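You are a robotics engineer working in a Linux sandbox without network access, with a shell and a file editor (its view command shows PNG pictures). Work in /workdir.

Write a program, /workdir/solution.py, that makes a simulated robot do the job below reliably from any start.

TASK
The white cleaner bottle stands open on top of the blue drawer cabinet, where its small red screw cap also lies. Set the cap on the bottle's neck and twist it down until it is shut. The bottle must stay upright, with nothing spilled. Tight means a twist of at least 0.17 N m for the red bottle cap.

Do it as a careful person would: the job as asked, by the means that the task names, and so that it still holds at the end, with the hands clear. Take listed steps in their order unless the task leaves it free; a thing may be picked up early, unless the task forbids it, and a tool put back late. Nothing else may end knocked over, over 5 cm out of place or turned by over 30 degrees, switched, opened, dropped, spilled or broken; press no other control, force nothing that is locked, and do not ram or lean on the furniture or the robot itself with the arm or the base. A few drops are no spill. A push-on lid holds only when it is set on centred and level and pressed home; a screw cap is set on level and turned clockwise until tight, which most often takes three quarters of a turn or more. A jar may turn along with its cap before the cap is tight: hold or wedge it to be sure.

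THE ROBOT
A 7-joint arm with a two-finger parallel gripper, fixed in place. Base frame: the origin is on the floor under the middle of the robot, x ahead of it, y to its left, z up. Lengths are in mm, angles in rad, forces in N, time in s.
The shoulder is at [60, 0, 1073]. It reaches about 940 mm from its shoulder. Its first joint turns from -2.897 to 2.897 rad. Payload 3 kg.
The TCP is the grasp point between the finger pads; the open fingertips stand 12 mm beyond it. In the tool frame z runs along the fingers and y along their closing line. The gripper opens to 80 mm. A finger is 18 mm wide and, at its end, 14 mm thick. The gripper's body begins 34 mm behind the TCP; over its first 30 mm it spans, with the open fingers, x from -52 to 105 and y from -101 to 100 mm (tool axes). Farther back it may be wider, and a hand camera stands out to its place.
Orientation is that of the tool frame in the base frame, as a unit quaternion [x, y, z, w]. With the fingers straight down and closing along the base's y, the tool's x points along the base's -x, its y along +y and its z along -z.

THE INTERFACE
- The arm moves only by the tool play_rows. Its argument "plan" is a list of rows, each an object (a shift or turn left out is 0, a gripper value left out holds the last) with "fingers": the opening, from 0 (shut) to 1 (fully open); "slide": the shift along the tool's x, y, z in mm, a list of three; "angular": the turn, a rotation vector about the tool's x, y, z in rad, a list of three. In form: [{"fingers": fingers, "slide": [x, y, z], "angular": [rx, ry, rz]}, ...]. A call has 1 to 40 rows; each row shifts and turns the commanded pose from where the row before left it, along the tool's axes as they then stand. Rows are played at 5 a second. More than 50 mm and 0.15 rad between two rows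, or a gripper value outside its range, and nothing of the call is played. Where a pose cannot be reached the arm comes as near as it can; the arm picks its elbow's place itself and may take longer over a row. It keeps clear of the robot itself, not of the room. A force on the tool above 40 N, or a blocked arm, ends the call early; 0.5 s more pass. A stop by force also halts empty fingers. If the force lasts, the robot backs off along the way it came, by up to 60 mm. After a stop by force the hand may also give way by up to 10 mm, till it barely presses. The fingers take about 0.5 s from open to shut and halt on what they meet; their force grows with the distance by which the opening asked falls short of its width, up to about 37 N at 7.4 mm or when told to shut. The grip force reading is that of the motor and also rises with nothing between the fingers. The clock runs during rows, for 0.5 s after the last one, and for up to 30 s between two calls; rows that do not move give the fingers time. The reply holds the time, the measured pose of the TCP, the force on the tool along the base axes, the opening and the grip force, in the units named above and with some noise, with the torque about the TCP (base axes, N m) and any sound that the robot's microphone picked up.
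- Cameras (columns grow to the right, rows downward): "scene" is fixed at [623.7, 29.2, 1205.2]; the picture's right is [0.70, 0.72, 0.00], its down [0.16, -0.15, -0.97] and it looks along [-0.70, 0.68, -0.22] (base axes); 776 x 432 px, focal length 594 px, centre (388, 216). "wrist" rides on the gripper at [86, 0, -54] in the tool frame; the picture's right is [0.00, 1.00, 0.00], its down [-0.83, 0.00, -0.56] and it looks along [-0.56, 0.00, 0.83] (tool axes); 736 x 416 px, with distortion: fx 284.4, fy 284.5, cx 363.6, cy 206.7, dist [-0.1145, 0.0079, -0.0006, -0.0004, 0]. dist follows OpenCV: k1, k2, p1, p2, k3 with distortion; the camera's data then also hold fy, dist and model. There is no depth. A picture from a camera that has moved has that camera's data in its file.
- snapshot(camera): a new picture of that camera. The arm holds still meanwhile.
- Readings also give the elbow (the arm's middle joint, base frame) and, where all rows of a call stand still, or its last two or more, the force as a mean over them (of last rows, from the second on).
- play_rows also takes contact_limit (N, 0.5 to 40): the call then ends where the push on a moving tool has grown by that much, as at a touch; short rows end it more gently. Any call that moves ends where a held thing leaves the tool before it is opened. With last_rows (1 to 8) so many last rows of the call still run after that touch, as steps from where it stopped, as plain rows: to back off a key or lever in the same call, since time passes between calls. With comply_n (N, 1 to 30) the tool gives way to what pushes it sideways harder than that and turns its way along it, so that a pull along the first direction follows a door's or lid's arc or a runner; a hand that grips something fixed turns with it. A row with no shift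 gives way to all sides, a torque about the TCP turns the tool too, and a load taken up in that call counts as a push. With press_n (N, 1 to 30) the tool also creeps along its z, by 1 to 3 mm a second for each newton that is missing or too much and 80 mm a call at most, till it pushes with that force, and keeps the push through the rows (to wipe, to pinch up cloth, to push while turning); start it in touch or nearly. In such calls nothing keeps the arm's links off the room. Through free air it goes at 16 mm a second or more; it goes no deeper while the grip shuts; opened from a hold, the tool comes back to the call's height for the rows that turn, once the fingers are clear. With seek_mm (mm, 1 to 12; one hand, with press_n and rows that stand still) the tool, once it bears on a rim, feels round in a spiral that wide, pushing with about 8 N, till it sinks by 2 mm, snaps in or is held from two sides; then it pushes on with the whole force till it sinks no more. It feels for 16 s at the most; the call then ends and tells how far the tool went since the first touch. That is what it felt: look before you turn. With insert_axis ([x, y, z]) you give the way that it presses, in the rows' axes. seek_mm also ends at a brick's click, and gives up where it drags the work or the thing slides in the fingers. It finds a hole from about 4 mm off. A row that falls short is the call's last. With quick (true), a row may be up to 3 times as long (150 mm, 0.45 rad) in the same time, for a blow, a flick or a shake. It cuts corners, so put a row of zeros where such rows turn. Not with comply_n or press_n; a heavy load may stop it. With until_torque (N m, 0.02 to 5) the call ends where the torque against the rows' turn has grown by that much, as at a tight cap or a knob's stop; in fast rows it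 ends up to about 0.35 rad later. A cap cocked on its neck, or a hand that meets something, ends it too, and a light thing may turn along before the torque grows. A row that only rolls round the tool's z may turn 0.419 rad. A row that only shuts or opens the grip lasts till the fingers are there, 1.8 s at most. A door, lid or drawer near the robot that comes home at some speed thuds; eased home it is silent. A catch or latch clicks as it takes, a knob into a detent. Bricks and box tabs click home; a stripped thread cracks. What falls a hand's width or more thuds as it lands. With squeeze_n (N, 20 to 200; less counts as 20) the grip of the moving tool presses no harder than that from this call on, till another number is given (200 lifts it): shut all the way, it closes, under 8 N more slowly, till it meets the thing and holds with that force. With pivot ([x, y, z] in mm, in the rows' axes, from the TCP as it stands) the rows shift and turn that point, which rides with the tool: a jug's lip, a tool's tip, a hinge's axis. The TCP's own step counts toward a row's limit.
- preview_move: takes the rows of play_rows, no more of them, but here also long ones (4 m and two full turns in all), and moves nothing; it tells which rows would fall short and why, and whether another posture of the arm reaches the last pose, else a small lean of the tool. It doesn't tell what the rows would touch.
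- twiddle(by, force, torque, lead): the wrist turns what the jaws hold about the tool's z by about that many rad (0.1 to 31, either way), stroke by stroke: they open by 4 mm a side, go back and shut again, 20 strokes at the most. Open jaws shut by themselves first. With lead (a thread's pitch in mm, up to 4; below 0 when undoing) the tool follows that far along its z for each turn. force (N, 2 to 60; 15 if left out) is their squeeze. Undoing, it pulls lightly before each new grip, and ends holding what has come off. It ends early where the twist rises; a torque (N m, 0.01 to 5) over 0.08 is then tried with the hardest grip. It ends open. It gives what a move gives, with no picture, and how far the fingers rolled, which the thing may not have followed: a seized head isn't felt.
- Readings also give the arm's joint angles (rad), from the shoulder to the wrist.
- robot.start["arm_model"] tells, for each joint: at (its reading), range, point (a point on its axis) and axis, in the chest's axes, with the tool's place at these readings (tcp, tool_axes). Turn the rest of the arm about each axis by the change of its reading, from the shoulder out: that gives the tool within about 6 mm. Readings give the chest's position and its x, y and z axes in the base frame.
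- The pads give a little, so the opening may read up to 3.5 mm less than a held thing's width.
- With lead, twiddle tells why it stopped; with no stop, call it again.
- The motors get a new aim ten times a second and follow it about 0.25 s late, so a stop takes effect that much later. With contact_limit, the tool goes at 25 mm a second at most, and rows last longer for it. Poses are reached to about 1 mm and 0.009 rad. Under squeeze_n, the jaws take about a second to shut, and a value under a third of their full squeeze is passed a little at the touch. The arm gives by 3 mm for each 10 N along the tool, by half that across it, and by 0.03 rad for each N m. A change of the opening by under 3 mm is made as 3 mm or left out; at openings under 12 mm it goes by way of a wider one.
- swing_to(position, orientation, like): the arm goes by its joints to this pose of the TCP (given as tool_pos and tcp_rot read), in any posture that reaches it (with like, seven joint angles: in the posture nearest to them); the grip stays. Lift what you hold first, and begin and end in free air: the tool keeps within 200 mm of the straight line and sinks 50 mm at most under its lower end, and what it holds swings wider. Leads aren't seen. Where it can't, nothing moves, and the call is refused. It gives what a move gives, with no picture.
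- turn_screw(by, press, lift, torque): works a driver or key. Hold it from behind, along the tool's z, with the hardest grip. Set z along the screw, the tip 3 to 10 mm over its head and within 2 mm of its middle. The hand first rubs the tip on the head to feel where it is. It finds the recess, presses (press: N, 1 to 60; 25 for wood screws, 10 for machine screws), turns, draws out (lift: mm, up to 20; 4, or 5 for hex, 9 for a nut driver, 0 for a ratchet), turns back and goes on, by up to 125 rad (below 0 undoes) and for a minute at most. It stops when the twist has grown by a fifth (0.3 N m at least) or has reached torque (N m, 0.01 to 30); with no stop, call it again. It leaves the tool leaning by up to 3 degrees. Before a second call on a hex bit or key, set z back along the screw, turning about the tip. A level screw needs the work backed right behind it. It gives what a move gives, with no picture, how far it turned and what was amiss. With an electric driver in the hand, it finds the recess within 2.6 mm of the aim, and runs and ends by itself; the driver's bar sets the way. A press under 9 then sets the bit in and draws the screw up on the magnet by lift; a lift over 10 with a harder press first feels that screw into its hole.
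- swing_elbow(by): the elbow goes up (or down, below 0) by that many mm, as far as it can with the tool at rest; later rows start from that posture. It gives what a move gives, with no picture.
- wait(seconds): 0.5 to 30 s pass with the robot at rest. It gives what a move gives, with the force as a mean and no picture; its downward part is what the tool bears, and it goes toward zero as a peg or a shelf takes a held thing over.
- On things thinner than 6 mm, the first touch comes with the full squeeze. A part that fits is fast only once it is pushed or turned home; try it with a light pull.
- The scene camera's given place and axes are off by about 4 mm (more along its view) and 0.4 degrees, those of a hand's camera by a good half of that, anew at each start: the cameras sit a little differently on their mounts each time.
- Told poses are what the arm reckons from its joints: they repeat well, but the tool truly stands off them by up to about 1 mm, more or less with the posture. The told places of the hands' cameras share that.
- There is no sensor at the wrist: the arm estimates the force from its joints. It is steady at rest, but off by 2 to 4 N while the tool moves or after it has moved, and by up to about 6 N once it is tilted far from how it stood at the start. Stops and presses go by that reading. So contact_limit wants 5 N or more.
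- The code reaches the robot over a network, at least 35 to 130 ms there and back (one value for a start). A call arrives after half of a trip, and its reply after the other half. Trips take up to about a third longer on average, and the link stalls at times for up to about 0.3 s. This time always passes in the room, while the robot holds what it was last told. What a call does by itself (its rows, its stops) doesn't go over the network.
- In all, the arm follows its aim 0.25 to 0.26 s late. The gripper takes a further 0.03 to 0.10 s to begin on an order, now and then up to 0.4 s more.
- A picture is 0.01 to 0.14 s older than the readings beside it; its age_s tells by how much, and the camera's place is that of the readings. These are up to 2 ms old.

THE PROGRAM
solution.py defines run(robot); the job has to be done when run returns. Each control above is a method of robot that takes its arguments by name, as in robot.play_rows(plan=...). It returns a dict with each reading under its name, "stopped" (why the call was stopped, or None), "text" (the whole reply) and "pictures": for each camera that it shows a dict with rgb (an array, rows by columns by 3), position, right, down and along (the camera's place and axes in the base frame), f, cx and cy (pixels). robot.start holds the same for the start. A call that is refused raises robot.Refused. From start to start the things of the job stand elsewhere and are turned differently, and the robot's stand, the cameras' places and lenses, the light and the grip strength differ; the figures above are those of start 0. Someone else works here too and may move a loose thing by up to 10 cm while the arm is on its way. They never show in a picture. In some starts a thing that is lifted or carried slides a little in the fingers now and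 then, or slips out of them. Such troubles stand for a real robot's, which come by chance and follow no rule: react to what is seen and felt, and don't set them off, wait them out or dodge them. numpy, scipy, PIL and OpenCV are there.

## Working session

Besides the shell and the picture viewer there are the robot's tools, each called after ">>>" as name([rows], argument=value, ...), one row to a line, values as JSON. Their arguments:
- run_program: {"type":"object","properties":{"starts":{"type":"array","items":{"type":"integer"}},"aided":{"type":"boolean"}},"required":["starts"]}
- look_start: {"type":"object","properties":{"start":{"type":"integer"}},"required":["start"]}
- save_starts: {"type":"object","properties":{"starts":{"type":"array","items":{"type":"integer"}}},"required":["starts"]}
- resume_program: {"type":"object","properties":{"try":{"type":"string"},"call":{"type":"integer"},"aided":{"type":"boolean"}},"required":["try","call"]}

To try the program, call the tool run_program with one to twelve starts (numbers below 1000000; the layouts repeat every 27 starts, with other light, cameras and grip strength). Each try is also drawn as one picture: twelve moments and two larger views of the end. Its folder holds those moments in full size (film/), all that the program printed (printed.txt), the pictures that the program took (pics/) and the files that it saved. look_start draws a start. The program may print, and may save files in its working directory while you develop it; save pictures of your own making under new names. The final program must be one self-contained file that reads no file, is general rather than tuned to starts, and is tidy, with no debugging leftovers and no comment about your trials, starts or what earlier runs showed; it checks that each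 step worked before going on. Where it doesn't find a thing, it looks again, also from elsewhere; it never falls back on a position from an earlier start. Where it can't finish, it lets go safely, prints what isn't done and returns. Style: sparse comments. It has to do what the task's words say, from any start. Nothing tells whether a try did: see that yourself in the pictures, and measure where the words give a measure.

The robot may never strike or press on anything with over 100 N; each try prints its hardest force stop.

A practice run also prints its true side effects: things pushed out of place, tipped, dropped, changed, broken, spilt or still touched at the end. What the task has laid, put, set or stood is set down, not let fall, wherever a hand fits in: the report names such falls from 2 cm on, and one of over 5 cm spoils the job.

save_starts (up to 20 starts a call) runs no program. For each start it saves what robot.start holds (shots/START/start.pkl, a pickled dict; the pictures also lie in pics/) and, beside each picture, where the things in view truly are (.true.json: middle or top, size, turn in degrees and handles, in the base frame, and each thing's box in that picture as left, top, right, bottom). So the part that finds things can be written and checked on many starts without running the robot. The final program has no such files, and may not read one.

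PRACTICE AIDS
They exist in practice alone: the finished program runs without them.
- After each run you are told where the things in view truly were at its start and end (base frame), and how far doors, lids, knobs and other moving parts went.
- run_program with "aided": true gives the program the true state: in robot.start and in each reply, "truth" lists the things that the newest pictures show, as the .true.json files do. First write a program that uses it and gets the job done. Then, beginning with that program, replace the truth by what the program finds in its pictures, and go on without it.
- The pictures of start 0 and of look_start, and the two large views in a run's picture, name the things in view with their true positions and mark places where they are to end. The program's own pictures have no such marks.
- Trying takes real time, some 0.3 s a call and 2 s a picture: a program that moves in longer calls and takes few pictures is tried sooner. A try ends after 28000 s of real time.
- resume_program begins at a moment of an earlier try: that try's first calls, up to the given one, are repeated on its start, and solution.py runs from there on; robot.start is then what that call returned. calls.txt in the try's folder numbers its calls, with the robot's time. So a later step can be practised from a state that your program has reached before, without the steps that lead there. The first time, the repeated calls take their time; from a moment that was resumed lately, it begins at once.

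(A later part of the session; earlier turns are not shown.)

```bash
cd /workdir; cat dev/p_fit.py dev/p_arm.py
```

```text
def outline(view, centre, axis, size, count=72):
    """Pixels along a cylinder's outline, their outward normals, and how far each faces its foot."""
    hull = cv2.convexHull(view.project(rims(centre, axis, size)).astype(np.float32))[:, 0].astype(float)
    hull = np.vstack([hull, hull[:1]])
    length = np.r_[0, np.cumsum(np.linalg.norm(np.diff(hull, axis=0), axis=1))]
    at = np.linspace(0, length[-1], count, endpoint=False)
    points = np.column_stack([np.interp(at, length, hull[:, i]) for i in (0, 1)])
    along = np.roll(points, -1, 0) - np.roll(points, 1, 0) + 1e-9
    normals = unit(np.column_stack([along[:, 1], -along[:, 0]]))
    normals *= 1 if np.sum(normals * (points - points.mean(0))) > 0 else -1
    return points, normals, normals @ unit(view.project(centre - axis) - view.project(centre) + 1e-9)


def best_shift(view, points, normals, reach):
    """The shift that lays an outline on the border of a red patch."""
    shifts = np.mgrid[-reach:reach + 1, -reach:reach + 1].reshape(2, -1).T
    inner, outer = (view.sample(np.clip(view.red, 0, 60), points + side * normals + shifts[:, None])
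                    for side in (-1.5, 1.5))
    return shifts[np.nansum(inner - outer, 1).argmax()]


def red_edges(view, points, normals, reach):
    """Normals, in camera axes, of the planes that touch a red patch near the given outline."""
    steps = np.arange(-reach - 2, reach + 2.01, 0.25)
    profile = view.sample(view.red, points[:, None] + steps[:, None] * normals[:, None])
    fall = -4 * ndimage.gaussian_filter1d(np.nan_to_num(profile), 3.0, axis=1, order=1)
    fall[:, :8] = fall[:, -8:] = 0
    peak, strength = fall.argmax(1), fall.max(1)
    weight = np.clip(fall - strength[:, None] / 2, 0, None) * (abs(np.arange(len(steps)) - peak[:, None]) <= 8)
    found = points + normals * ((weight * steps).sum(1) / (weight.sum(1) + 1e-9))[:, None]
    good = (strength > 4) & np.isfinite(profile).all(1) & (abs(steps[peak]) < reach)
    found, normals = found[good], normals[good]
    planes = unit(np.cross(view.rays(found + normals[:, ::-1] * [-1, 1]), view.rays(found)))
    return planes * np.sign(np.sum(planes * view.rays(found + 3 * normals), 1))[:, None]


def misfit(view, planes, centre, axis, size, border=None, mount=None):
    """How far a cylinder sticks out beyond each plane, less the even border that blur adds."""
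    place, axes = view.pose(mount)
    normals = planes @ axes.T
    lean = np.minimum(abs(normals @ axis), 1)
    offsets = normals @ (centre - place) + size[0] * np.sqrt(1 - lean ** 2) + size[1] / 2 * lean
    return offsets - (offsets.mean() if border is None else border)


Fit = collections.namedtuple("Fit", "centre axis planes border error")


def trace(view, centre, axis, size, shifts, turns=(), reach=12, facing=(-1.1, 1.1), border=None, limit=1.0):
    """Fits a red cylinder's outline, or returns None. `shifts` and `turns` are its likely departures."""
    shifts, turns = np.reshape(shifts, (-1, 3)), np.reshape(turns, (-1, 3))

    def model(values):
        return centre + values[:len(shifts)] @ shifts, turn(values[len(shifts):] @ turns) @ axis

    values = np.zeros(len(shifts) + len(turns))
    for width in (4.0, 3.0, 2.5):
        points, normals, faces = outline(view, *model(values), size)
        used = (faces > facing[0]) & (faces < facing[1])
        points, normals = points[used], normals[used]
        planes = red_edges(view, points + best_shift(view, points, normals, reach), normals, width)
        if len(planes) < max(0.3 * len(points), 8):
            return None
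        values = least_squares(lambda v: np.r_[misfit(view, planes, *model(v), size, border), 0.4 * v],
                               values, loss="soft_l1", f_scale=0.2).x
        reach = 0
    offsets = misfit(view, planes, *model(values), size, 0.0)
    pixel = np.linalg.norm(model(values)[0] - view.told_place) / view.focal[0]
    error = np.percentile(abs(offsets - offsets.mean()), 75) / pixel + max(abs(offsets.mean()) / pixel - 2, 0)
    return Fit(*model(values), planes, offsets.mean(), error) if error < limit else None


def trace_resting(view, centre, axis, size, **options):
    """Fits a cylinder that stands, or lies on its side, at a known level."""
    if size == RING:
        options["facing"] = (-0.15, 1.1)
    return trace(view, centre, axis, size, 50 * np.eye(3)[:2], [] if axis[2] else UP, **options)


def resting_level(axis):
    return TOP + CAP[0] * np.linalg.norm(axis[:2]) + CAP[1] / 2 * abs(axis[2])


def trace_loose_cap(view, guess, hint):
    """Fits the cap however it lies; of its two ends, the one towards `hint` is taken as its top."""
    fits = [trace_resting(view, np.r_[guess[:2], CAP_LEVEL], UP, CAP)]
    if not fits[0] or fits[0].error > 0.3:
        fits += [trace_resting(view, np.r_[guess[:2], TOP + CAP[0]], bearing(angle), CAP)
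                 for angle in np.arange(0, np.pi, 0.4)]
    fit = min(filter(None, fits), key=lambda fit: fit.error + 0.15 * (not fit.axis[2]), default=None)
    return fit and fit._replace(axis=-fit.axis if fit.axis @ hint < -0.5 else fit.axis)


def top_end(view, centre, axis):
    """The cap's axis, pointing to its closed end; the open end looks dark inside a bright rim."""
    sight = view.told_place - centre
    near = axis * np.sign(axis @ sight)
    pixels = view.project(np.array([circle(centre + CAP[1] / 2 * near, near, radius) for radius in (8.0, 13.8)]))
    red, light = view.sample(view.red, pixels), view.sample(view.light, pixels)
    seen = np.isfinite(red).all(0)
    debug("hollow", view.focal[0] * CAP[0] * (near @ sight) / (sight @ sight), near, seen.mean(), np.median(red[0] / red[1]), np.median(light[0] - light[1]))
    if seen.mean() < 0.4 or view.focal[0] * CAP[0] * (near @ sight) / (sight @ sight) < 8:
        return axis
    darker = (red[0] < 0.92 * red[1]) & (light[0] < light[1])
    return -near if darker[seen].mean() > 0.5 else near


class Thing:
    """The cap or the bottle's ring in one resting place, with the outlines seen of it there."""

    def __init__(self, size, level, centre, axis):
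        self.size, self.level, self.centre, self.axis = size, level, centre, axis
        self.sightings = []


def adjust(mount, things):
    """Refines the hand camera's mount and the places of the things from all their outlines."""
    def residuals(values):
        parts = [values[:3] / 2.5, values[3:6] / 0.005]
        for thing, centre in zip(things, values[6:].reshape(-1, 3)):
            parts.append([centre[2] - thing.level])
            for view, fit in thing.sightings:
                noise = 0.0015 * np.linalg.norm(thing.centre - view.told_place)
                offsets = misfit(view, fit.planes, centre, fit.axis, thing.size, mount=values[:6])
                parts.append(np.arcsinh(offsets / noise) * np.sqrt(8 / len(offsets)))
        return np.concatenate(parts)

    values = least_squares(residuals, np.concatenate([mount] + [thing.centre for thing in things]),
                           x_scale="jac", max_nfev=25).x
    mount[:] = values[:6]
    for thing, centre in zip(things, values[6:].reshape(-1, 3)):
        thing.centre = centre


def azimuth(point):
    """Bearing from the shoulder, with the cut on the side away from the mast."""
    angle = np.arctan2(point[1] - SHOULDER[1], point[0] - SHOULDER[0])
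    return (angle + np.pi / 2) % (2 * np.pi) - np.pi / 2


def yaw_for(point, wrist):
    """Yaw that puts the last joint near `wrist`; at 0 the camera is on the robot's side."""
    return azimuth(point) + np.pi - wrist


def attitude(yaw, tilt=0.0):
    """Fingers down, closing line level; a positive tilt raises the camera."""
    return turn(yaw * UP) @ np.diag([1.0, -1.0, -1.0]) @ turn([0.0, tilt, 0.0])


def at_level(pose, level):
    return np.r_[pose[0][:2], level], pose[1], pose[2]


class Arm:
    """Poses are (place, yaw, tilt); the yaw is unwrapped, so it also tells the way round."""

    def __init__(self, robot):
        self.robot = robot
        self.state = robot.start

    @property
    def place(self):
        return np.array(self.state["tool_pos"], float)

    @property
    def axes(self):
        return Rotation.from_quat(self.state["tcp_rot"]).as_matrix()

    @property
    def pose(self):
        axes = self.axes
        yaw = np.arctan2(axes[0, 1], -axes[1, 1])
        near = yaw_for(self.place, self.state["joint angles"][6])
        return self.place, near + (yaw - near + np.pi) % (2 * np.pi) - np.pi, np.arcsin(axes[2, 0])

    @property
    def load(self):
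        return self.state["wrist_force"][2]

    @property
    def holding(self):
        return 24 < self.state["finger_gap"] < 34

    def rows(self, poses, step=35.0, swing=0.13):
        rows, last, axes = [], self.pose, self.axes
        for pose in poses:
            shift = pose[0] - last[0]
            angle = np.hypot(pose[1] - last[1], pose[2] - last[2])
            count = int(max(np.linalg.norm(shift) / step, angle / swing)) + 1
            for part in np.arange(1, count + 1) / count:
                after = attitude(last[1] + part * (pose[1] - last[1]), last[2] + part * (pose[2] - last[2]))
                rows.append({"slide": (shift / count @ axes).tolist(),
                             "angular": Rotation.from_matrix(axes.T @ after).as_rotvec().tolist()})
                axes = after
            last = pose
        return rows

    def play(self, rows, **options):
        """Returns whether all rows ran in full."""
        for first in range(0, len(rows), 40):
            self.state = self.robot.play_rows(plan=rows[first:first + 40], **options)
            if self.state["stopped"] or "out of reach" in self.state["text"]:
                return False
        return True

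    def move(self, *poses, step=35.0, **options):
        return self.play(self.rows(poses, step) + [{}], **options)

    def settle(self, pose):
        """Corrects the place, always arriving from above so that the joints' play stays the same."""
        for _ in range(5):
            self.move(at_level(pose, pose[0][2] + 4), pose, step=3.0)
            debug("settle", self.place - pose[0], self.pose[1] - pose[1], self.pose[2] - pose[2], self.axes[2, 1])
            if np.linalg.norm((pose[0] - self.place)[:2]) < 0.35:
                break

    def grip(self, opening, **options):
        self.play([{"fingers": opening}, {}], **options)

    def wait(self, seconds):
        self.state = self.robot.wait(seconds=seconds)

    def can_reach(self, *poses):
        return "would fall short" not in self.robot.preview_move(plan=self.rows(poses, 200.0, 0.8))

    def leave_mast(self):
        """If the forearm lies behind the robot's mast, takes the hand round the mast's inner side."""
        elbow, wrist = np.array(self.robot.start["arm_model"]["point"])[3:5, :2]
        along, offset = unit(wrist - elbow), MAST - elbow
        if along @ offset > 0 and along[0] * offset[1] - along[1] * offset[0] < 55:
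            self.move(*[(np.r_[MAST, 1190] + 190 * bearing(angle), 3.7, 0.0)
                        for angle in np.radians(np.arange(135, 391, 22.5))])
```

```bash
cd /workdir; cat dev/p_job.py; cat dev/p_dbg.py; cat dev/build.sh dev/show.sh dev/sum.py
```

```text
def hand_points(gap):
    parts = [*fingers(gap),
             block((-23, 23), (-102, 102), (-85, -34), 14), block((-33, 33), (-102, 108), (-104, -80), 14),
             block((-53, -22), (-23, 23), (-86, -43), 12),
             block((70, 108), (-22, 22), (-88, -46), 12), block((25, 75), (-12, 12), (-105, -70), 14)]
    parts += [circle(np.array([0, 0, -z]), UP, 50 if z < 150 else 66, 20) for z in range(100, 301, 25)]
    parts += [circle(np.array([-42, -42, -z]), UP, 32, 14) for z in (105, 130, 155)]
    return np.vstack(parts)


HAND = hand_points(80 * OPEN)


def lowest(tilt):
    """The lowest level of the TCP at which the hand stays clear of the cabinet."""
    return TOP + (np.where(HAND[:, 2] < -20, 5.0, 1.7) - HAND @ attitude(0.0, tilt)[2]).max()


def wrist_joint(pose):
    """Roughly where the joint behind the hand is, and its axis."""
    along = attitude(*pose[1:])[:, 2]
    flange = pose[0] - 207 * along
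    axis = unit(np.cross(along, SHOULDER - flange))
    return flange + 88 * np.cross(axis, along), axis


def cylinder_distance(points, centre, radius, top):
    aside, above = np.linalg.norm(points[:, :2] - centre[:2], axis=1) - radius, points[:, 2] - top
    return (np.hypot(np.maximum(aside, 0), np.maximum(above, 0)) + np.minimum(np.maximum(aside, above), 0)).min()


def in_reach(pose):
    """Whether the wrist stays within the arm's length, at the pose and lifted from it."""
    return all(np.linalg.norm(wrist_joint(at_level(pose, level))[0] - SHOULDER) < 700 for level in (pose[0][2], TRAVEL))


def lean(axis, yaw):
    """How far the hand has to tilt to stand an axis upright."""
    return np.arctan2(axis @ bearing(yaw), axis[2])


class Unfinished(Exception):
    pass


class Job:
    def __init__(self, robot):
        self.robot, self.arm = robot, Arm(robot)
        self.mount = np.zeros(6)
        self.views, self.things = [], []
        self.cabinet = self.cap = self.ring = self.dish = None
        self.held = None  # the cap's middle in the tool frame
        self.level_tilt = 0.0  # the tool's tilt that holds it upright
        self.border = self.free_load = 0.0
        self.on_bottle = False

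    # Looking

    def snapshot(self):
        view = View(self.robot.snapshot(camera="wrist")["pictures"]["wrist"], self.mount)
        for finger in fingers(self.arm.state["finger_gap"]):
            view.hidden |= view.mask(self.arm.place + finger @ self.arm.axes.T, 8)
        return view

    def note(self, view, fit, thing, size, level, tolerance):
        """Adds a sighting to `thing`, or starts a new one if it lies elsewhere now."""
        debug("note", size, fit.centre, fit.axis, len(fit.planes), fit.border, fit.error, thing and thing.centre)
        tolerance += np.linalg.norm(fit.centre - view.told_place) / 100
        if thing is None or np.linalg.norm(fit.centre - thing.centre) > tolerance or abs(fit.axis @ thing.axis) < 0.9:
            debug("NEW THING", size, fit.centre, fit.axis, fit.error, thing and thing.centre)
            thing = Thing(size, level, fit.centre, fit.axis)
        if not thing.sightings:
            self.things.append(thing)
        thing.sightings.append((view, fit))
        return thing

    def look_for_cap(self, view, tolerance):
        self.views.append(view)
        guess, score = self.cabinet.spot_cap([view])
        fit = self.cap and trace_resting(view, self.cap.centre, self.cap.axis, CAP)
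        if not fit and score > 35:
            fit = trace_loose_cap(view, guess, self.cap.axis if self.cap else UP)
        if fit:
            self.cap = self.note(view, fit, self.cap, CAP, resting_level(fit.axis), tolerance)
            self.cap.axis = top_end(view, fit.centre, fit.axis)
        return bool(fit)

    def look_for_ring(self, view, tolerance):
        cover = self.cap and self.cap.centre if self.held is None else self.cap_centre()
        guess, score = self.cabinet.spot_ring([view], cover)
        fit = score > 7 and self.ring and trace_resting(view, self.ring.centre, UP, RING)
        if not fit and score > 7:
            fit = trace_resting(view, guess, UP, RING)
        if fit:
            self.ring = self.note(view, fit, self.ring, RING, RING_LEVEL, tolerance)
        return bool(fit)

    def look(self, view=None, tolerance=3.0):
        """Updates the cap on the cabinet and the bottle; returns which of the two were seen."""
        view = view or self.snapshot()
        seen = self.held is None and self.look_for_cap(view, tolerance), self.look_for_ring(view, tolerance)
        adjust(self.mount, self.things)
        debug("look", self.mount, self.cap and self.cap.centre, self.ring and self.ring.centre)
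        return seen

    def find_cabinet(self):
        guesses = [guess for picture in self.robot.start["pictures"].values()
                   for guess in cap_guesses(View(picture, np.zeros(6)))]
        angles = [azimuth(centre) for _, centre in sorted(guesses, key=lambda guess: guess[0])[:2]]
        angles += [min(azimuth(self.arm.place), 1.5) - offset for offset in (0.0, 0.6)]
        self.arm.leave_mast()
        for angle in angles:
            place = np.r_[SHOULDER[:2], 1200] + 380 * bearing(angle)
            pose = (place, self.arm.pose[1], 0.0)
            if not (self.arm.can_reach(pose) and self.arm.move(pose)):
                continue
            views = []
            for wrist in (0.7, 0.0, -0.7):
                self.arm.move((place, yaw_for(place, wrist), 0.0))
                views.append(self.snapshot())
            cabinet = Cabinet(views, place + 270 * bearing(angle))
            if cabinet.score > 0.6:
                self.cabinet = cabinet
                for view in views:
                    self.look(view, tolerance=12.0)
                return
        raise Unfinished("the cabinet was not found")

    def stand_over(self, point, level, wrist):
        place = self.open_spot(point, level)
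        self.travel((place, yaw_for(place, wrist), 0.0))

    def search(self, found):
        """Looks down on the cabinet from further places until `found` holds."""
        for offset in [(0, 100), (-150, 150), (150, 150), (0, -100), (0, 250), (-150, -100), (150, -100)]:
            for wrist in (0.9, -0.9):
                if found():
                    return True
                self.stand_over(self.cabinet.middle + self.cabinet.axes @ [*offset, 0], 1090, wrist)
                self.look(tolerance=12.0)
        return found()

    def calibrate(self):
        """Views the bottle's ring from three sides, which tells how the camera sits on the hand."""
        if not self.search(lambda: self.ring is not None):
            raise Unfinished("the bottle was not found")
        sightings = []
        for wrist in (-1.0, 0.0, 1.0, 0.4, -0.6, -1.6, -0.2):
            self.stand_over(self.ring.centre, 1025, wrist)
            if self.look(tolerance=12.0)[1]:
                sightings.append(self.ring)
            if sightings.count(self.ring) >= 3:
                return
        raise Unfinished("the bottle's neck could not be made out")

    def find_ring(self):
        old, count = self.ring, len(self.ring.sightings)
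        if not self.search(lambda: self.ring is not old or len(old.sightings) > count):
            raise Unfinished("the bottle was lost from view")

    def find_dish(self):
        centre, score = self.cabinet.spot_dish(self.views[-5:])
        debug("dish", centre, score)
        self.dish = centre if score > 0.06 else None

    # Moving about

    def open_spot(self, point, level):
        """The nearest place where the upright hand can turn freely."""
        place = np.r_[point[:2], level]
        place -= max(self.cabinet.local(place)[1] - HOUSING[1] + 135, 0) * self.cabinet.axes[:, 1]
        return place - max(np.linalg.norm((place - SHOULDER)[:2]) - 745, 0) * bearing(azimuth(place))

    def way(self, pose):
        """Waypoints to a pose above the things, turning the hand only where it has room."""
        place, yaw, tilt = self.arm.pose
        place[2] = max(place[2], TRAVEL)
        if abs(pose[1] - yaw) + abs(pose[2] - tilt) < 0.15 and np.linalg.norm((pose[0] - place)[:2]) < 20:
            return [pose]
        return [(self.open_spot(place, place[2]), yaw, 0.0), (self.open_spot(pose[0], pose[0][2]), pose[1], 0.0), pose]

    def rise(self):
        return self.arm.place[2] > TRAVEL - 3 or self.arm.move(at_level(self.arm.pose, TRAVEL), step=20.0)

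    def travel(self, pose):
        return self.rise() and self.arm.move(*self.way(pose), step=35.0 if self.held is None else 20.0)

    def clearance(self, pose):
        """The least distance of hand and wrist to the housing and, on a straight way down, to the things."""
        joint, axis = wrist_joint(pose)
        wrist = np.vstack([circle(joint + side * axis, axis, 55, 16) for side in range(-90, 91, 30)])
        points = np.vstack([pose[0] + HAND @ attitude(*pose[1:]).T, wrist])
        distances = [self.cabinet.housing_distance(points).min(), wrist[:, 2].min() - TOP - 30]
        if pose[0][2] < RING_LEVEL:
            distances += [cylinder_distance(points, self.ring.centre, BOTTLE[0], TOP + 124),
                          cylinder_distance(points, self.ring.centre, RING[0], TOP + BOTTLE[1])]
            if self.dish is not None:
                distances.append(cylinder_distance(points, self.dish, DISH[0] + 4, TOP + DISH[1]))
        return min(distances)

    def first_reachable(self, options):
        """The cheapest of the (cost, pose) options that the arm can get to."""
        for cost, pose in sorted(options, key=lambda option: option[0])[:25]:
            debug("option", cost, pose, self.clearance(pose))
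            if self.arm.can_reach(*self.way(at_level(pose, TRAVEL)), pose):
                return pose
        return None

    def stroke(self, tilt):
        """The yaw from which the hand can turn clockwise on the bottle, and how far."""
        place = self.ring.centre + (SHUT + GRIP) * UP
        poses = [(place, yaw, tilt) for yaw in yaw_for(place, WRISTS)]
        labels, count = ndimage.label([in_reach(pose) and self.clearance(pose) > 12 for pose in poses])
        if not count:
            return None, 0.0
        free = WRISTS[labels == np.bincount(labels)[1:].argmax() + 1]
        first = np.clip(-STROKE / 2 - 0.2, free[0], max(free[-1] - STROKE, free[0]))
        return yaw_for(place, first), min(free[-1] - first, STROKE)

    def tilt_costs(self):
        spans = {tilt: self.stroke(tilt)[1] for tilt in TILTS}
        return {tilt: 25 * abs(tilt) + 15 * max(1.3 - span, 0) for tilt, span in spans.items() if span > 0.3}

    # Fetching the cap

    def upright_grasps(self):
        """Grasps whose tilt also suits the turning on the bottle, each with its cost."""
        for tilt, cost in self.tilt_costs().items():
            place = np.r_[self.cap.centre[:2], max(CAP_LEVEL + GRIP, lowest(tilt))]
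            for yaw in yaw_for(place, WRISTS):
                yield cost, (place, yaw, tilt)

    def righting_grasps(self):
        """Grasps of a fallen cap, costed by how far from upright it would be once the hand has tilted."""
        centre, axis = self.cap.centre, self.cap.axis
        yaws = yaw_for(centre, WRISTS)
        if not axis[2]:
            heading = np.arctan2(axis[1], axis[0]) + np.pi * np.arange(-1, 5)
            yaws = heading[(heading > yaws.min()) & (heading < yaws.max())]
        for yaw, tilt in itertools.product(yaws, np.r_[TILTS, TILT_RANGE[0], 0.78]):
            place = centre - 7.5 * attitude(yaw, tilt)[:, 2]
            gain = TILT_RANGE[1] - tilt if axis[2] or lean(axis, yaw) > 0 else tilt - TILT_RANGE[0]
            yield -(60 if axis[2] else 20) * gain, (np.r_[place[:2], max(place[2], lowest(tilt))], yaw, tilt)

    def plan_grasp(self):
        options = []
        for cost, pose in self.upright_grasps() if self.cap.axis[2] > 0 else self.righting_grasps():
            room = self.clearance(pose) if in_reach(pose) else 0
            bottle_unseen = (self.ring.centre - pose[0]) @ bearing(pose[1]) > 40
            if room > 3:
                options.append((cost + 200 / min(room, 25) + abs(pose[1] - yaw_for(pose[0], -0.4)) + 3 * bottle_unseen, pose))
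        return self.first_reachable(options)

    def pick(self):
        """One go at grasping the cap; gives up early if something does not lie as it was planned for."""
        if not self.search(lambda: self.cap is not None):
            raise Unfinished("the cap was not found on the cabinet")
        self.find_dish()
        self.rise()
        cap, axis, ring, pose = self.cap, self.cap.axis, self.ring, self.plan_grasp()
        if pose is None:
            raise Unfinished("there is no room to grasp the cap")
        offset, level = pose[0] - cap.centre, pose[0][2]
        self.travel(at_level(pose, TRAVEL))
        self.arm.grip(OPEN)
        for height in (45.0, 0.0, None):
            if not self.look()[0]:
                self.cap = None
            if self.arm.place[2] > RING_LEVEL:
                self.find_dish()
                level += 2.5 * on_cloth(self.views[-1], cap.centre)
            if self.cap is not cap or cap.axis @ axis < 0.98 or self.ring is not ring or self.clearance(pose) < 1:
                return False
            if height is None:
                return self.close_on_cap()
            if not self.arm.move(at_level((cap.centre + offset, *pose[1:]), level + height), step=5.0, contact_limit=8):
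                return False

    def close_on_cap(self):
        """Shuts the fingers; the pictures before and after tell how the cap shifted as they did."""
        before, cap, self.cap = self.views[-1], self.cap, None
        self.arm.grip(0.0, squeeze_n=20)
        after = self.snapshot()
        before.hidden |= after.hidden
        still = trace(before, cap.centre, cap.axis, CAP, UP, reach=0, limit=1.5)
        shifted = still and trace(after, cap.centre, cap.axis, CAP, 2 * np.eye(3), border=still.border, limit=1.5)
        debug("held", (cap.centre - self.arm.place) @ self.arm.axes, still and still.border, shifted and (shifted.centre - cap.centre, shifted.error), self.arm.state["finger_gap"])
        if not (shifted and self.arm.holding):
            self.arm.grip(OPEN)
            return False
        self.border = still.border
        self.hold(shifted.centre, cap.axis)
        return True

    def hold(self, centre, axis):
        place, yaw, tilt = self.arm.pose
        self.held = (centre - place) @ self.arm.axes
        self.level_tilt = tilt + (np.pi if axis[2] < -0.9 else lean(axis, yaw))

    def cap_centre(self):
        return self.arm.place + self.arm.axes @ self.held

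    def cap_axis(self):
        return self.arm.axes @ attitude(0.0, self.level_tilt)[2]

    def cap_pose(self, centre, yaw, tilt=None):
        """The pose that holds the cap at `centre`, upright unless another tilt is given."""
        tilt = self.level_tilt if tilt is None else tilt
        return centre - attitude(yaw, tilt) @ self.held, yaw, tilt
< truncated lines 312-336 >
...     for x, y in itertools.product(range(-140, 141, 70), (70, 130, 190)):
                spot = np.r_[(self.cabinet.middle + self.cabinet.axes @ [x, y, 0])[:2], level]
                for yaw in yaw_for(spot, WRISTS[2:-2:3]):
                    pose = self.cap_pose(spot, yaw, tilt)
                    pose = at_level(pose, max(pose[0][2], lowest(tilt)))
                    poses = [pose, (pose[0], yaw, TILT_RANGE[0])]
                    room = min(map(self.clearance, poses)) if all(map(in_reach, poses)) else 0
                    if room > 10:
                        options.append((abs(yaw - yaw_for(spot, -0.8)) + abs(x) / 100 - min(room, 60) / 5, pose))
            pose = self.first_reachable(options)
            if pose is None:
                raise Unfinished("there is no room to put the cap down")
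            if self.travel(at_level(pose, TRAVEL)) and self.arm.move(at_level(pose, pose[0][2] + 25), step=5.0, contact_limit=8):
                self.arm.move(at_level(pose, max(pose[0][2] - 5, lowest(tilt) - 1)), step=2.0, contact_limit=6)
                axis = self.cap_axis()
                axis = UP * np.sign(axis[2]) if abs(axis[2]) > 0.6 else unit(axis * [1, 1, 0])
                level = resting_level(axis)
                self.cap = Thing(CAP, level, np.r_[self.cap_centre()[:2], level], axis)
                debug("put", self.cap_centre(), self.cap_axis(), self.arm.state["stopped"])
        self.arm.grip(OPEN)
        self.arm.wait(1.0)
        self.held = None
        self.rise()

    # Setting it on the neck

    def hover(self):
        """Brings the cap down to just above the neck, watching both; returns the yaw, or None."""
        for _ in range(6):
            ring, (yaw, _) = self.ring, self.stroke(self.level_tilt)
            if yaw is None:
                return None
            self.travel(at_level(self.cap_pose(ring.centre, yaw), TRAVEL))
            for height in (18.0, 6.0, None):
                view = self.snapshot()
                if not self.check_hold(view):
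                    return None
                if not self.look(view)[1]:
                    self.find_ring()
                    break
                if self.ring is not ring:
                    break
                if height is None:
                    return yaw
                self.arm.move(self.cap_pose(ring.centre + (ON_RIM + height) * UP, yaw), step=10.0)
        return None

    def touch_down(self, target, yaw):
        """Lowers the cap till it bears; returns its height over the ring."""
        self.arm.settle(self.cap_pose(target + (ON_RIM + 4) * UP, yaw))
        self.free_load = self.arm.load
        for _ in range(3):
            self.arm.move(self.cap_pose(target + (SHUT - 3) * UP, yaw), step=2.0, contact_limit=6)
            height = self.cap_centre()[2] - target[2]
            debug("touch", target - self.ring.centre, self.cap_centre() - self.ring.centre, self.arm.state["wrist_force"], self.arm.state["stopped"])
            if height < ON_RIM + 1:
                break
        return height

    def seat(self):
        """Lowers the cap on the neck; where it lands on the rim, it is lifted and tried close by."""
        yaw = self.hover()
        if yaw is None:
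            return False
        ring = self.ring
        offsets = grid((0, 0), yaw, (8, 4), 0.25, 0).reshape(-1, 3)
        odds = np.exp(-np.linalg.norm(offsets @ turn(yaw * UP) * [1, 2, 0], axis=1))
        for _ in range(12):
            self.touch_down(ring.centre + offsets[odds.argmax()], yaw)
            view = self.snapshot()
            if not self.check_hold(view):
                return False
            if self.cap_centre()[2] < ring.centre[2] + SHUT + 6:
                return True
            if not self.look(view)[1] or self.ring is not ring:
                return False
            # On the rim the cap's level is known, so the picture gives its place exactly.
            fit = trace_resting(view, np.r_[self.cap_centre()[:2], ring.centre[2] + ON_RIM], UP, CAP)
            debug("on rim", fit and (fit.centre - self.cap_centre(), fit.centre - ring.centre, fit.error, fit.border))
            if fit and np.linalg.norm(fit.centre - self.cap_centre()) < 6:
                self.hold(fit.centre, self.cap_axis())
                self.border = fit.border
            missed = np.linalg.norm((self.cap_centre() - ring.centre - offsets)[:, :2], axis=1)
            odds *= 1 - 0.9 * np.exp(-(missed / 0.9) ** 4)
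            self.arm.move(at_level(self.arm.pose, self.arm.place[2] + 5), step=3.0)
        return False

    # Screwing it down

    def twist(self, angle, rows, push=0.0, **options):
        """Turns the cap clockwise while going down by `push`, keeping it on the bottle's axis."""
        start, yaw = self.cap_centre(), self.arm.pose[1]
        shift = np.r_[(self.ring.centre - start)[:2] * 0.7, -push]
        poses = [self.cap_pose(start + part * shift, yaw - part * angle) for part in np.arange(1, rows + 1) / rows]
        if "press_n" in options:
            options["insert_axis"] = (-self.arm.axes[2]).tolist()
        done = self.arm.play([dict(row, fingers=0.0) for row in self.arm.rows(poses)], squeeze_n=200, **options)
        debug("twist", round(angle, 2), round(push, 1), options.get("press_n"), self.cap_centre() - self.ring.centre, self.cap_axis()[:2], self.arm.state["wrist_force"], self.arm.state["wrist_torque"], self.arm.state["finger_gap"], self.arm.state["finger_force"], self.arm.state["stopped"])
        return done

    def bear_down(self, angle):
        """Twists while pressing the bottle on the cabinet so that it holds, and returns the twist.

        The torque reading has an offset, so the twist is taken as what fades while the hand rests.
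        """
        if self.arm.load < 25:
            self.twist(0.0, 8, press_n=28)
        for part in (0.0, 0.3, 0.35, 0.35):
            push = np.clip(0.4 * (PRESS - np.linalg.norm(self.arm.state["wrist_force"])), -2.0, 2.0)
            if not self.twist(part * angle, 5, push):
                return 0.0
        strained = self.arm.state["wrist_torque"][2]
        self.arm.wait(7.0)
        self.arm.wait(1.0)
        debug("gauge", strained - self.arm.state["wrist_torque"][2], self.arm.state["wrist_force"])
        return strained - self.arm.state["wrist_torque"][2]

    def release(self):
        """Takes the press off, without lifting the bottle, and opens the fingers."""
        for _ in range(3):
            load = self.arm.load - self.free_load
            if load > 6:
                self.twist(0.0, 4, -0.4 * (load - 3))
        self.arm.grip(OPEN)
        self.held = None

    def inspect(self):
        """Finds the capped bottle again; returns the cap's height over the ring, or None."""
        view = self.snapshot()
        middle = self.ring.centre + (SHUT + 7) / 2 * UP
        for guess in (middle, self.cabinet.spot_cap([view], middle[2])[0]):
            both = trace_resting(view, guess, UP, (CAP[0], SHUT + 9), reach=20, limit=2.0)
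            ring = both and trace_resting(view, np.r_[both.centre[:2], self.ring.centre[2]], UP, RING, reach=0)
            cap = ring and trace(view, ring.centre + SHUT * UP, UP, CAP, 10 * UP,
                                 reach=5, facing=(-1.1, -0.4), border=self.border, limit=1.5)
            debug("inspect", both and both.error, ring and (ring.centre - self.ring.centre, ring.error), cap and (cap.centre[2] - ring.centre[2], cap.error))
            if cap:
                self.ring.centre = ring.centre
                return cap.centre[2] - ring.centre[2]
        return None

    def find_capped(self):
        height = self.inspect()
        for wrist in (0.0, -1.0, 1.0):
            if height is None:
                self.stand_over(self.ring.centre, 1040, wrist)
                height = self.inspect()
        if height is None:
            raise Unfinished("the cap was not seen on the bottle")
        return height

    def over_cap(self):
        """Brings the open hand to the start of a stroke, above the cap; returns the stroke's length."""
        costs = self.tilt_costs()
        if not costs:
            raise Unfinished("there is no room to turn the cap")
        tilt = min(costs, key=costs.get)
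        yaw, span = self.stroke(tilt)
        pose = (self.ring.centre + (SHUT + GRIP + 27) * UP, yaw, tilt)
        if abs(tilt - self.arm.pose[2]) > 0.05 or np.linalg.norm((pose[0] - self.arm.place)[:2]) > 15:
            self.travel(at_level(pose, TRAVEL))
        self.arm.move(at_level(self.arm.pose, pose[0][2]), pose, step=15.0)
        return span

    def regrip(self):
        """Takes hold of the cap again at the start of a stroke; returns the stroke's length."""
        for _ in range(4):
            span = self.over_cap()
            height = self.find_capped()
            if np.linalg.norm((self.ring.centre - self.arm.place)[:2]) < 10:
                break
        else:
            raise Unfinished("the bottle does not stay in place")
        _, yaw, tilt = self.arm.pose
        centre = self.ring.centre + np.clip(height, SHUT, SHUT + 3) * UP
        pose = (centre + (GRIP + 4 * abs(tilt)) * UP, yaw, tilt)
        if self.arm.move(at_level(pose, pose[0][2] + 20), pose, step=5.0, contact_limit=8):
            self.arm.settle(pose)
            self.free_load = self.arm.load
            self.arm.grip(0.0, squeeze_n=20)
        if not self.arm.holding:
            raise Unfinished("the cap could not be gripped on the bottle")
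        self.hold(centre, UP)
        self.held[1] = 0.0
        return span

    def tighten(self):
        """Turns in strokes until the twist has twice been felt to be tight."""
        span = self.stroke(self.level_tilt)[1]
        turned = torque = tight = 0
        self.twist(0.0, 5, press_n=10)
        while tight < 2:
            if turned > 18:
                raise Unfinished("the cap is on the bottle but did not come tight")
            if span < 0.25 or self.cap_centre()[2] < self.ring.centre[2] + SHUT - 4.5:
                self.release()
                span = self.regrip()
            step = min(span, 0.3 if torque > 0.12 else span / max(round(span / 0.6), 1))
            span, turned = span - step, turned + step
            if turned < FREE_TURN:
                self.twist(step, 8, press_n=18)
            else:
                torque = self.bear_down(step)
                tight += torque >= TIGHT
        self.release()

    def do(self):
        self.find_cabinet()
        self.calibrate()
        for _ in range(25):
            if not self.pick():
                self.rise()
            elif self.cap_axis()[2] > 0.9 and self.seat():
                break
            else:
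                self.put_down()
        else:
            raise Unfinished("the cap could not be set on the bottle")
        self.on_bottle = True
        self.tighten()
        self.arm.move(at_level(self.arm.pose, self.arm.place[2] + 25), step=10.0)
        if self.find_capped() > SHUT + 2:
            raise Unfinished("the cap turned tight but does not look fully down")

    def let_go(self):
        if self.held is not None:
            self.release() if self.on_bottle else self.put_down()
        if self.cabinet is not None:
            self.travel((self.open_spot(self.arm.place, 1120), self.arm.pose[1], 0.0))


def run(robot):
    job = Job(robot)
    try:
        job.do()
        print("The cap is on the bottle and tight.")
    except (Unfinished, robot.Refused) as trouble:
        print("Not done:", trouble)
    try:
        job.let_go()
    except (Unfinished, robot.Refused) as trouble:
        print("The hand could not be taken clear:", trouble)


_log = open("debug.txt", "w")
def debug(*items):
    def fmt(x):
        if isinstance(x, np.ndarray): return str(np.round(x, 3 if abs(x).max(initial=0) < 10 else 2).tolist())
        if isinstance(x, (float, np.floating)): return f"{x:.3f}"
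        if isinstance(x, (tuple, list)): return "(" + " ".join(map(fmt, x)) + ")"
        return str(x)
    _log.write(" ".join(map(fmt, items)) + "\n"); _log.flush()
_play = Arm.play
def _logged(self, rows, **options):
    done = _play(self, rows, **options)
    if not done: debug("STOP", self.state["t"], self.place, self.state["stopped"], [l[:150] for l in self.state["text"].split("\n") if "reach" in l], self.state["joint angles"])
    return done
Arm.play = _logged
_snap = Job.snapshot
def _snapped(self):
    r = self.robot.snapshot(camera="wrist")
    class R:
        def snapshot(s, camera): return r
    real, self.robot = self.robot, R()
    view = _snap(self); self.robot = real
    debug("PIC", self.arm.state["t"], self.arm.pose, self.arm.state["joint angles"][6], [(t["name"][:7], t["centre"], t.get("tilt")) for t in r.get("truth", []) if t["name"] in ("cleaner bottle", "red bottle cap", "steel dish")])
    return view
Job.snapshot = _snapped
cd /workdir; cat dev/p_head.py dev/p_vis.py dev/p_fit.py dev/p_arm.py dev/p_job.py dev/p_dbg.py > solution.py; python -m pyflakes solution.py 2>/dev/null; python -m py_compile solution.py
grep -v '^note\|^look' $1/debug.txt | sed 's/stopped in row \([0-9]*\): the force on the tool changed.*got/touch@\1/; s/\.000//g; s/(steel d ([^)]*) [0-9]*)//' | cut -c1-${2:-200}
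import sys,glob,re
for d in sorted(glob.glob(f'/workdir/runs/{sys.argv[1]}_start*'),key=lambda d:int(d.split('start')[1])):
    try: L=open(d+'/debug.txt').read().split('\n')
    except Exception: print(d,'no log'); continue
    ev=[]; last={}
    for l in L:
        if l.startswith('PIC'):
            t=l.split()[1][:-4]
            for n,k in (('cleaner','B'),('red bot','C')):
                m=re.search(n+r' \((.*?)\) (\w+)',l)
                if m:
                    p=[float(x) for x in m.group(1).split()]
                    if k=='B' or p[2]<816:
                        if k in last and (sum((a-b)**2 for a,b in zip(p,last[k][0]))>64 or abs(int(m.group(2))-last[k][1])>30): ev.append(f'[{k}@{t}s>{p[0]:.0f},{p[1]:.0f} t{m.group(2)}]')
                        last[k]=(p,int(m.group(2)))
        elif l.startswith('held'): ev.append('G')
        elif l.startswith('put'): ev.append('P')
        elif l.startswith('NEW') and 'None' not in l: ev.append('new'+('C' if '16' in l[:28] else 'B'))
        elif l.startswith('SLIP'): ev.append('s')
        elif l.startswith('SWING'): ev.append('w')
        elif l.startswith('hold None') or l.startswith('hold False'): ev.append('LOST')
        elif l.startswith('touch'): ev.append('t%.0f'%float(re.findall(r'\[(.*?)\]',l)[1].split(',')[2]))
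        elif l.startswith('gauge'): ev.append('g'+l.split()[1][:4].replace('0.','.'))
        elif l.startswith('inspect'): ev.append('|' if not l.endswith('None') else '|?')
        elif l.startswith('STOP') and 'force on the tool changed' not in l: ev.append('STOP('+l[20:90].split(']')[1][:45]+')')
    print(d.split('/')[-1][4:],' '.join(ev),open(d+'/printed.txt').read().replace('The cap is on the bottle and tight.','OK').strip()[:200])
```

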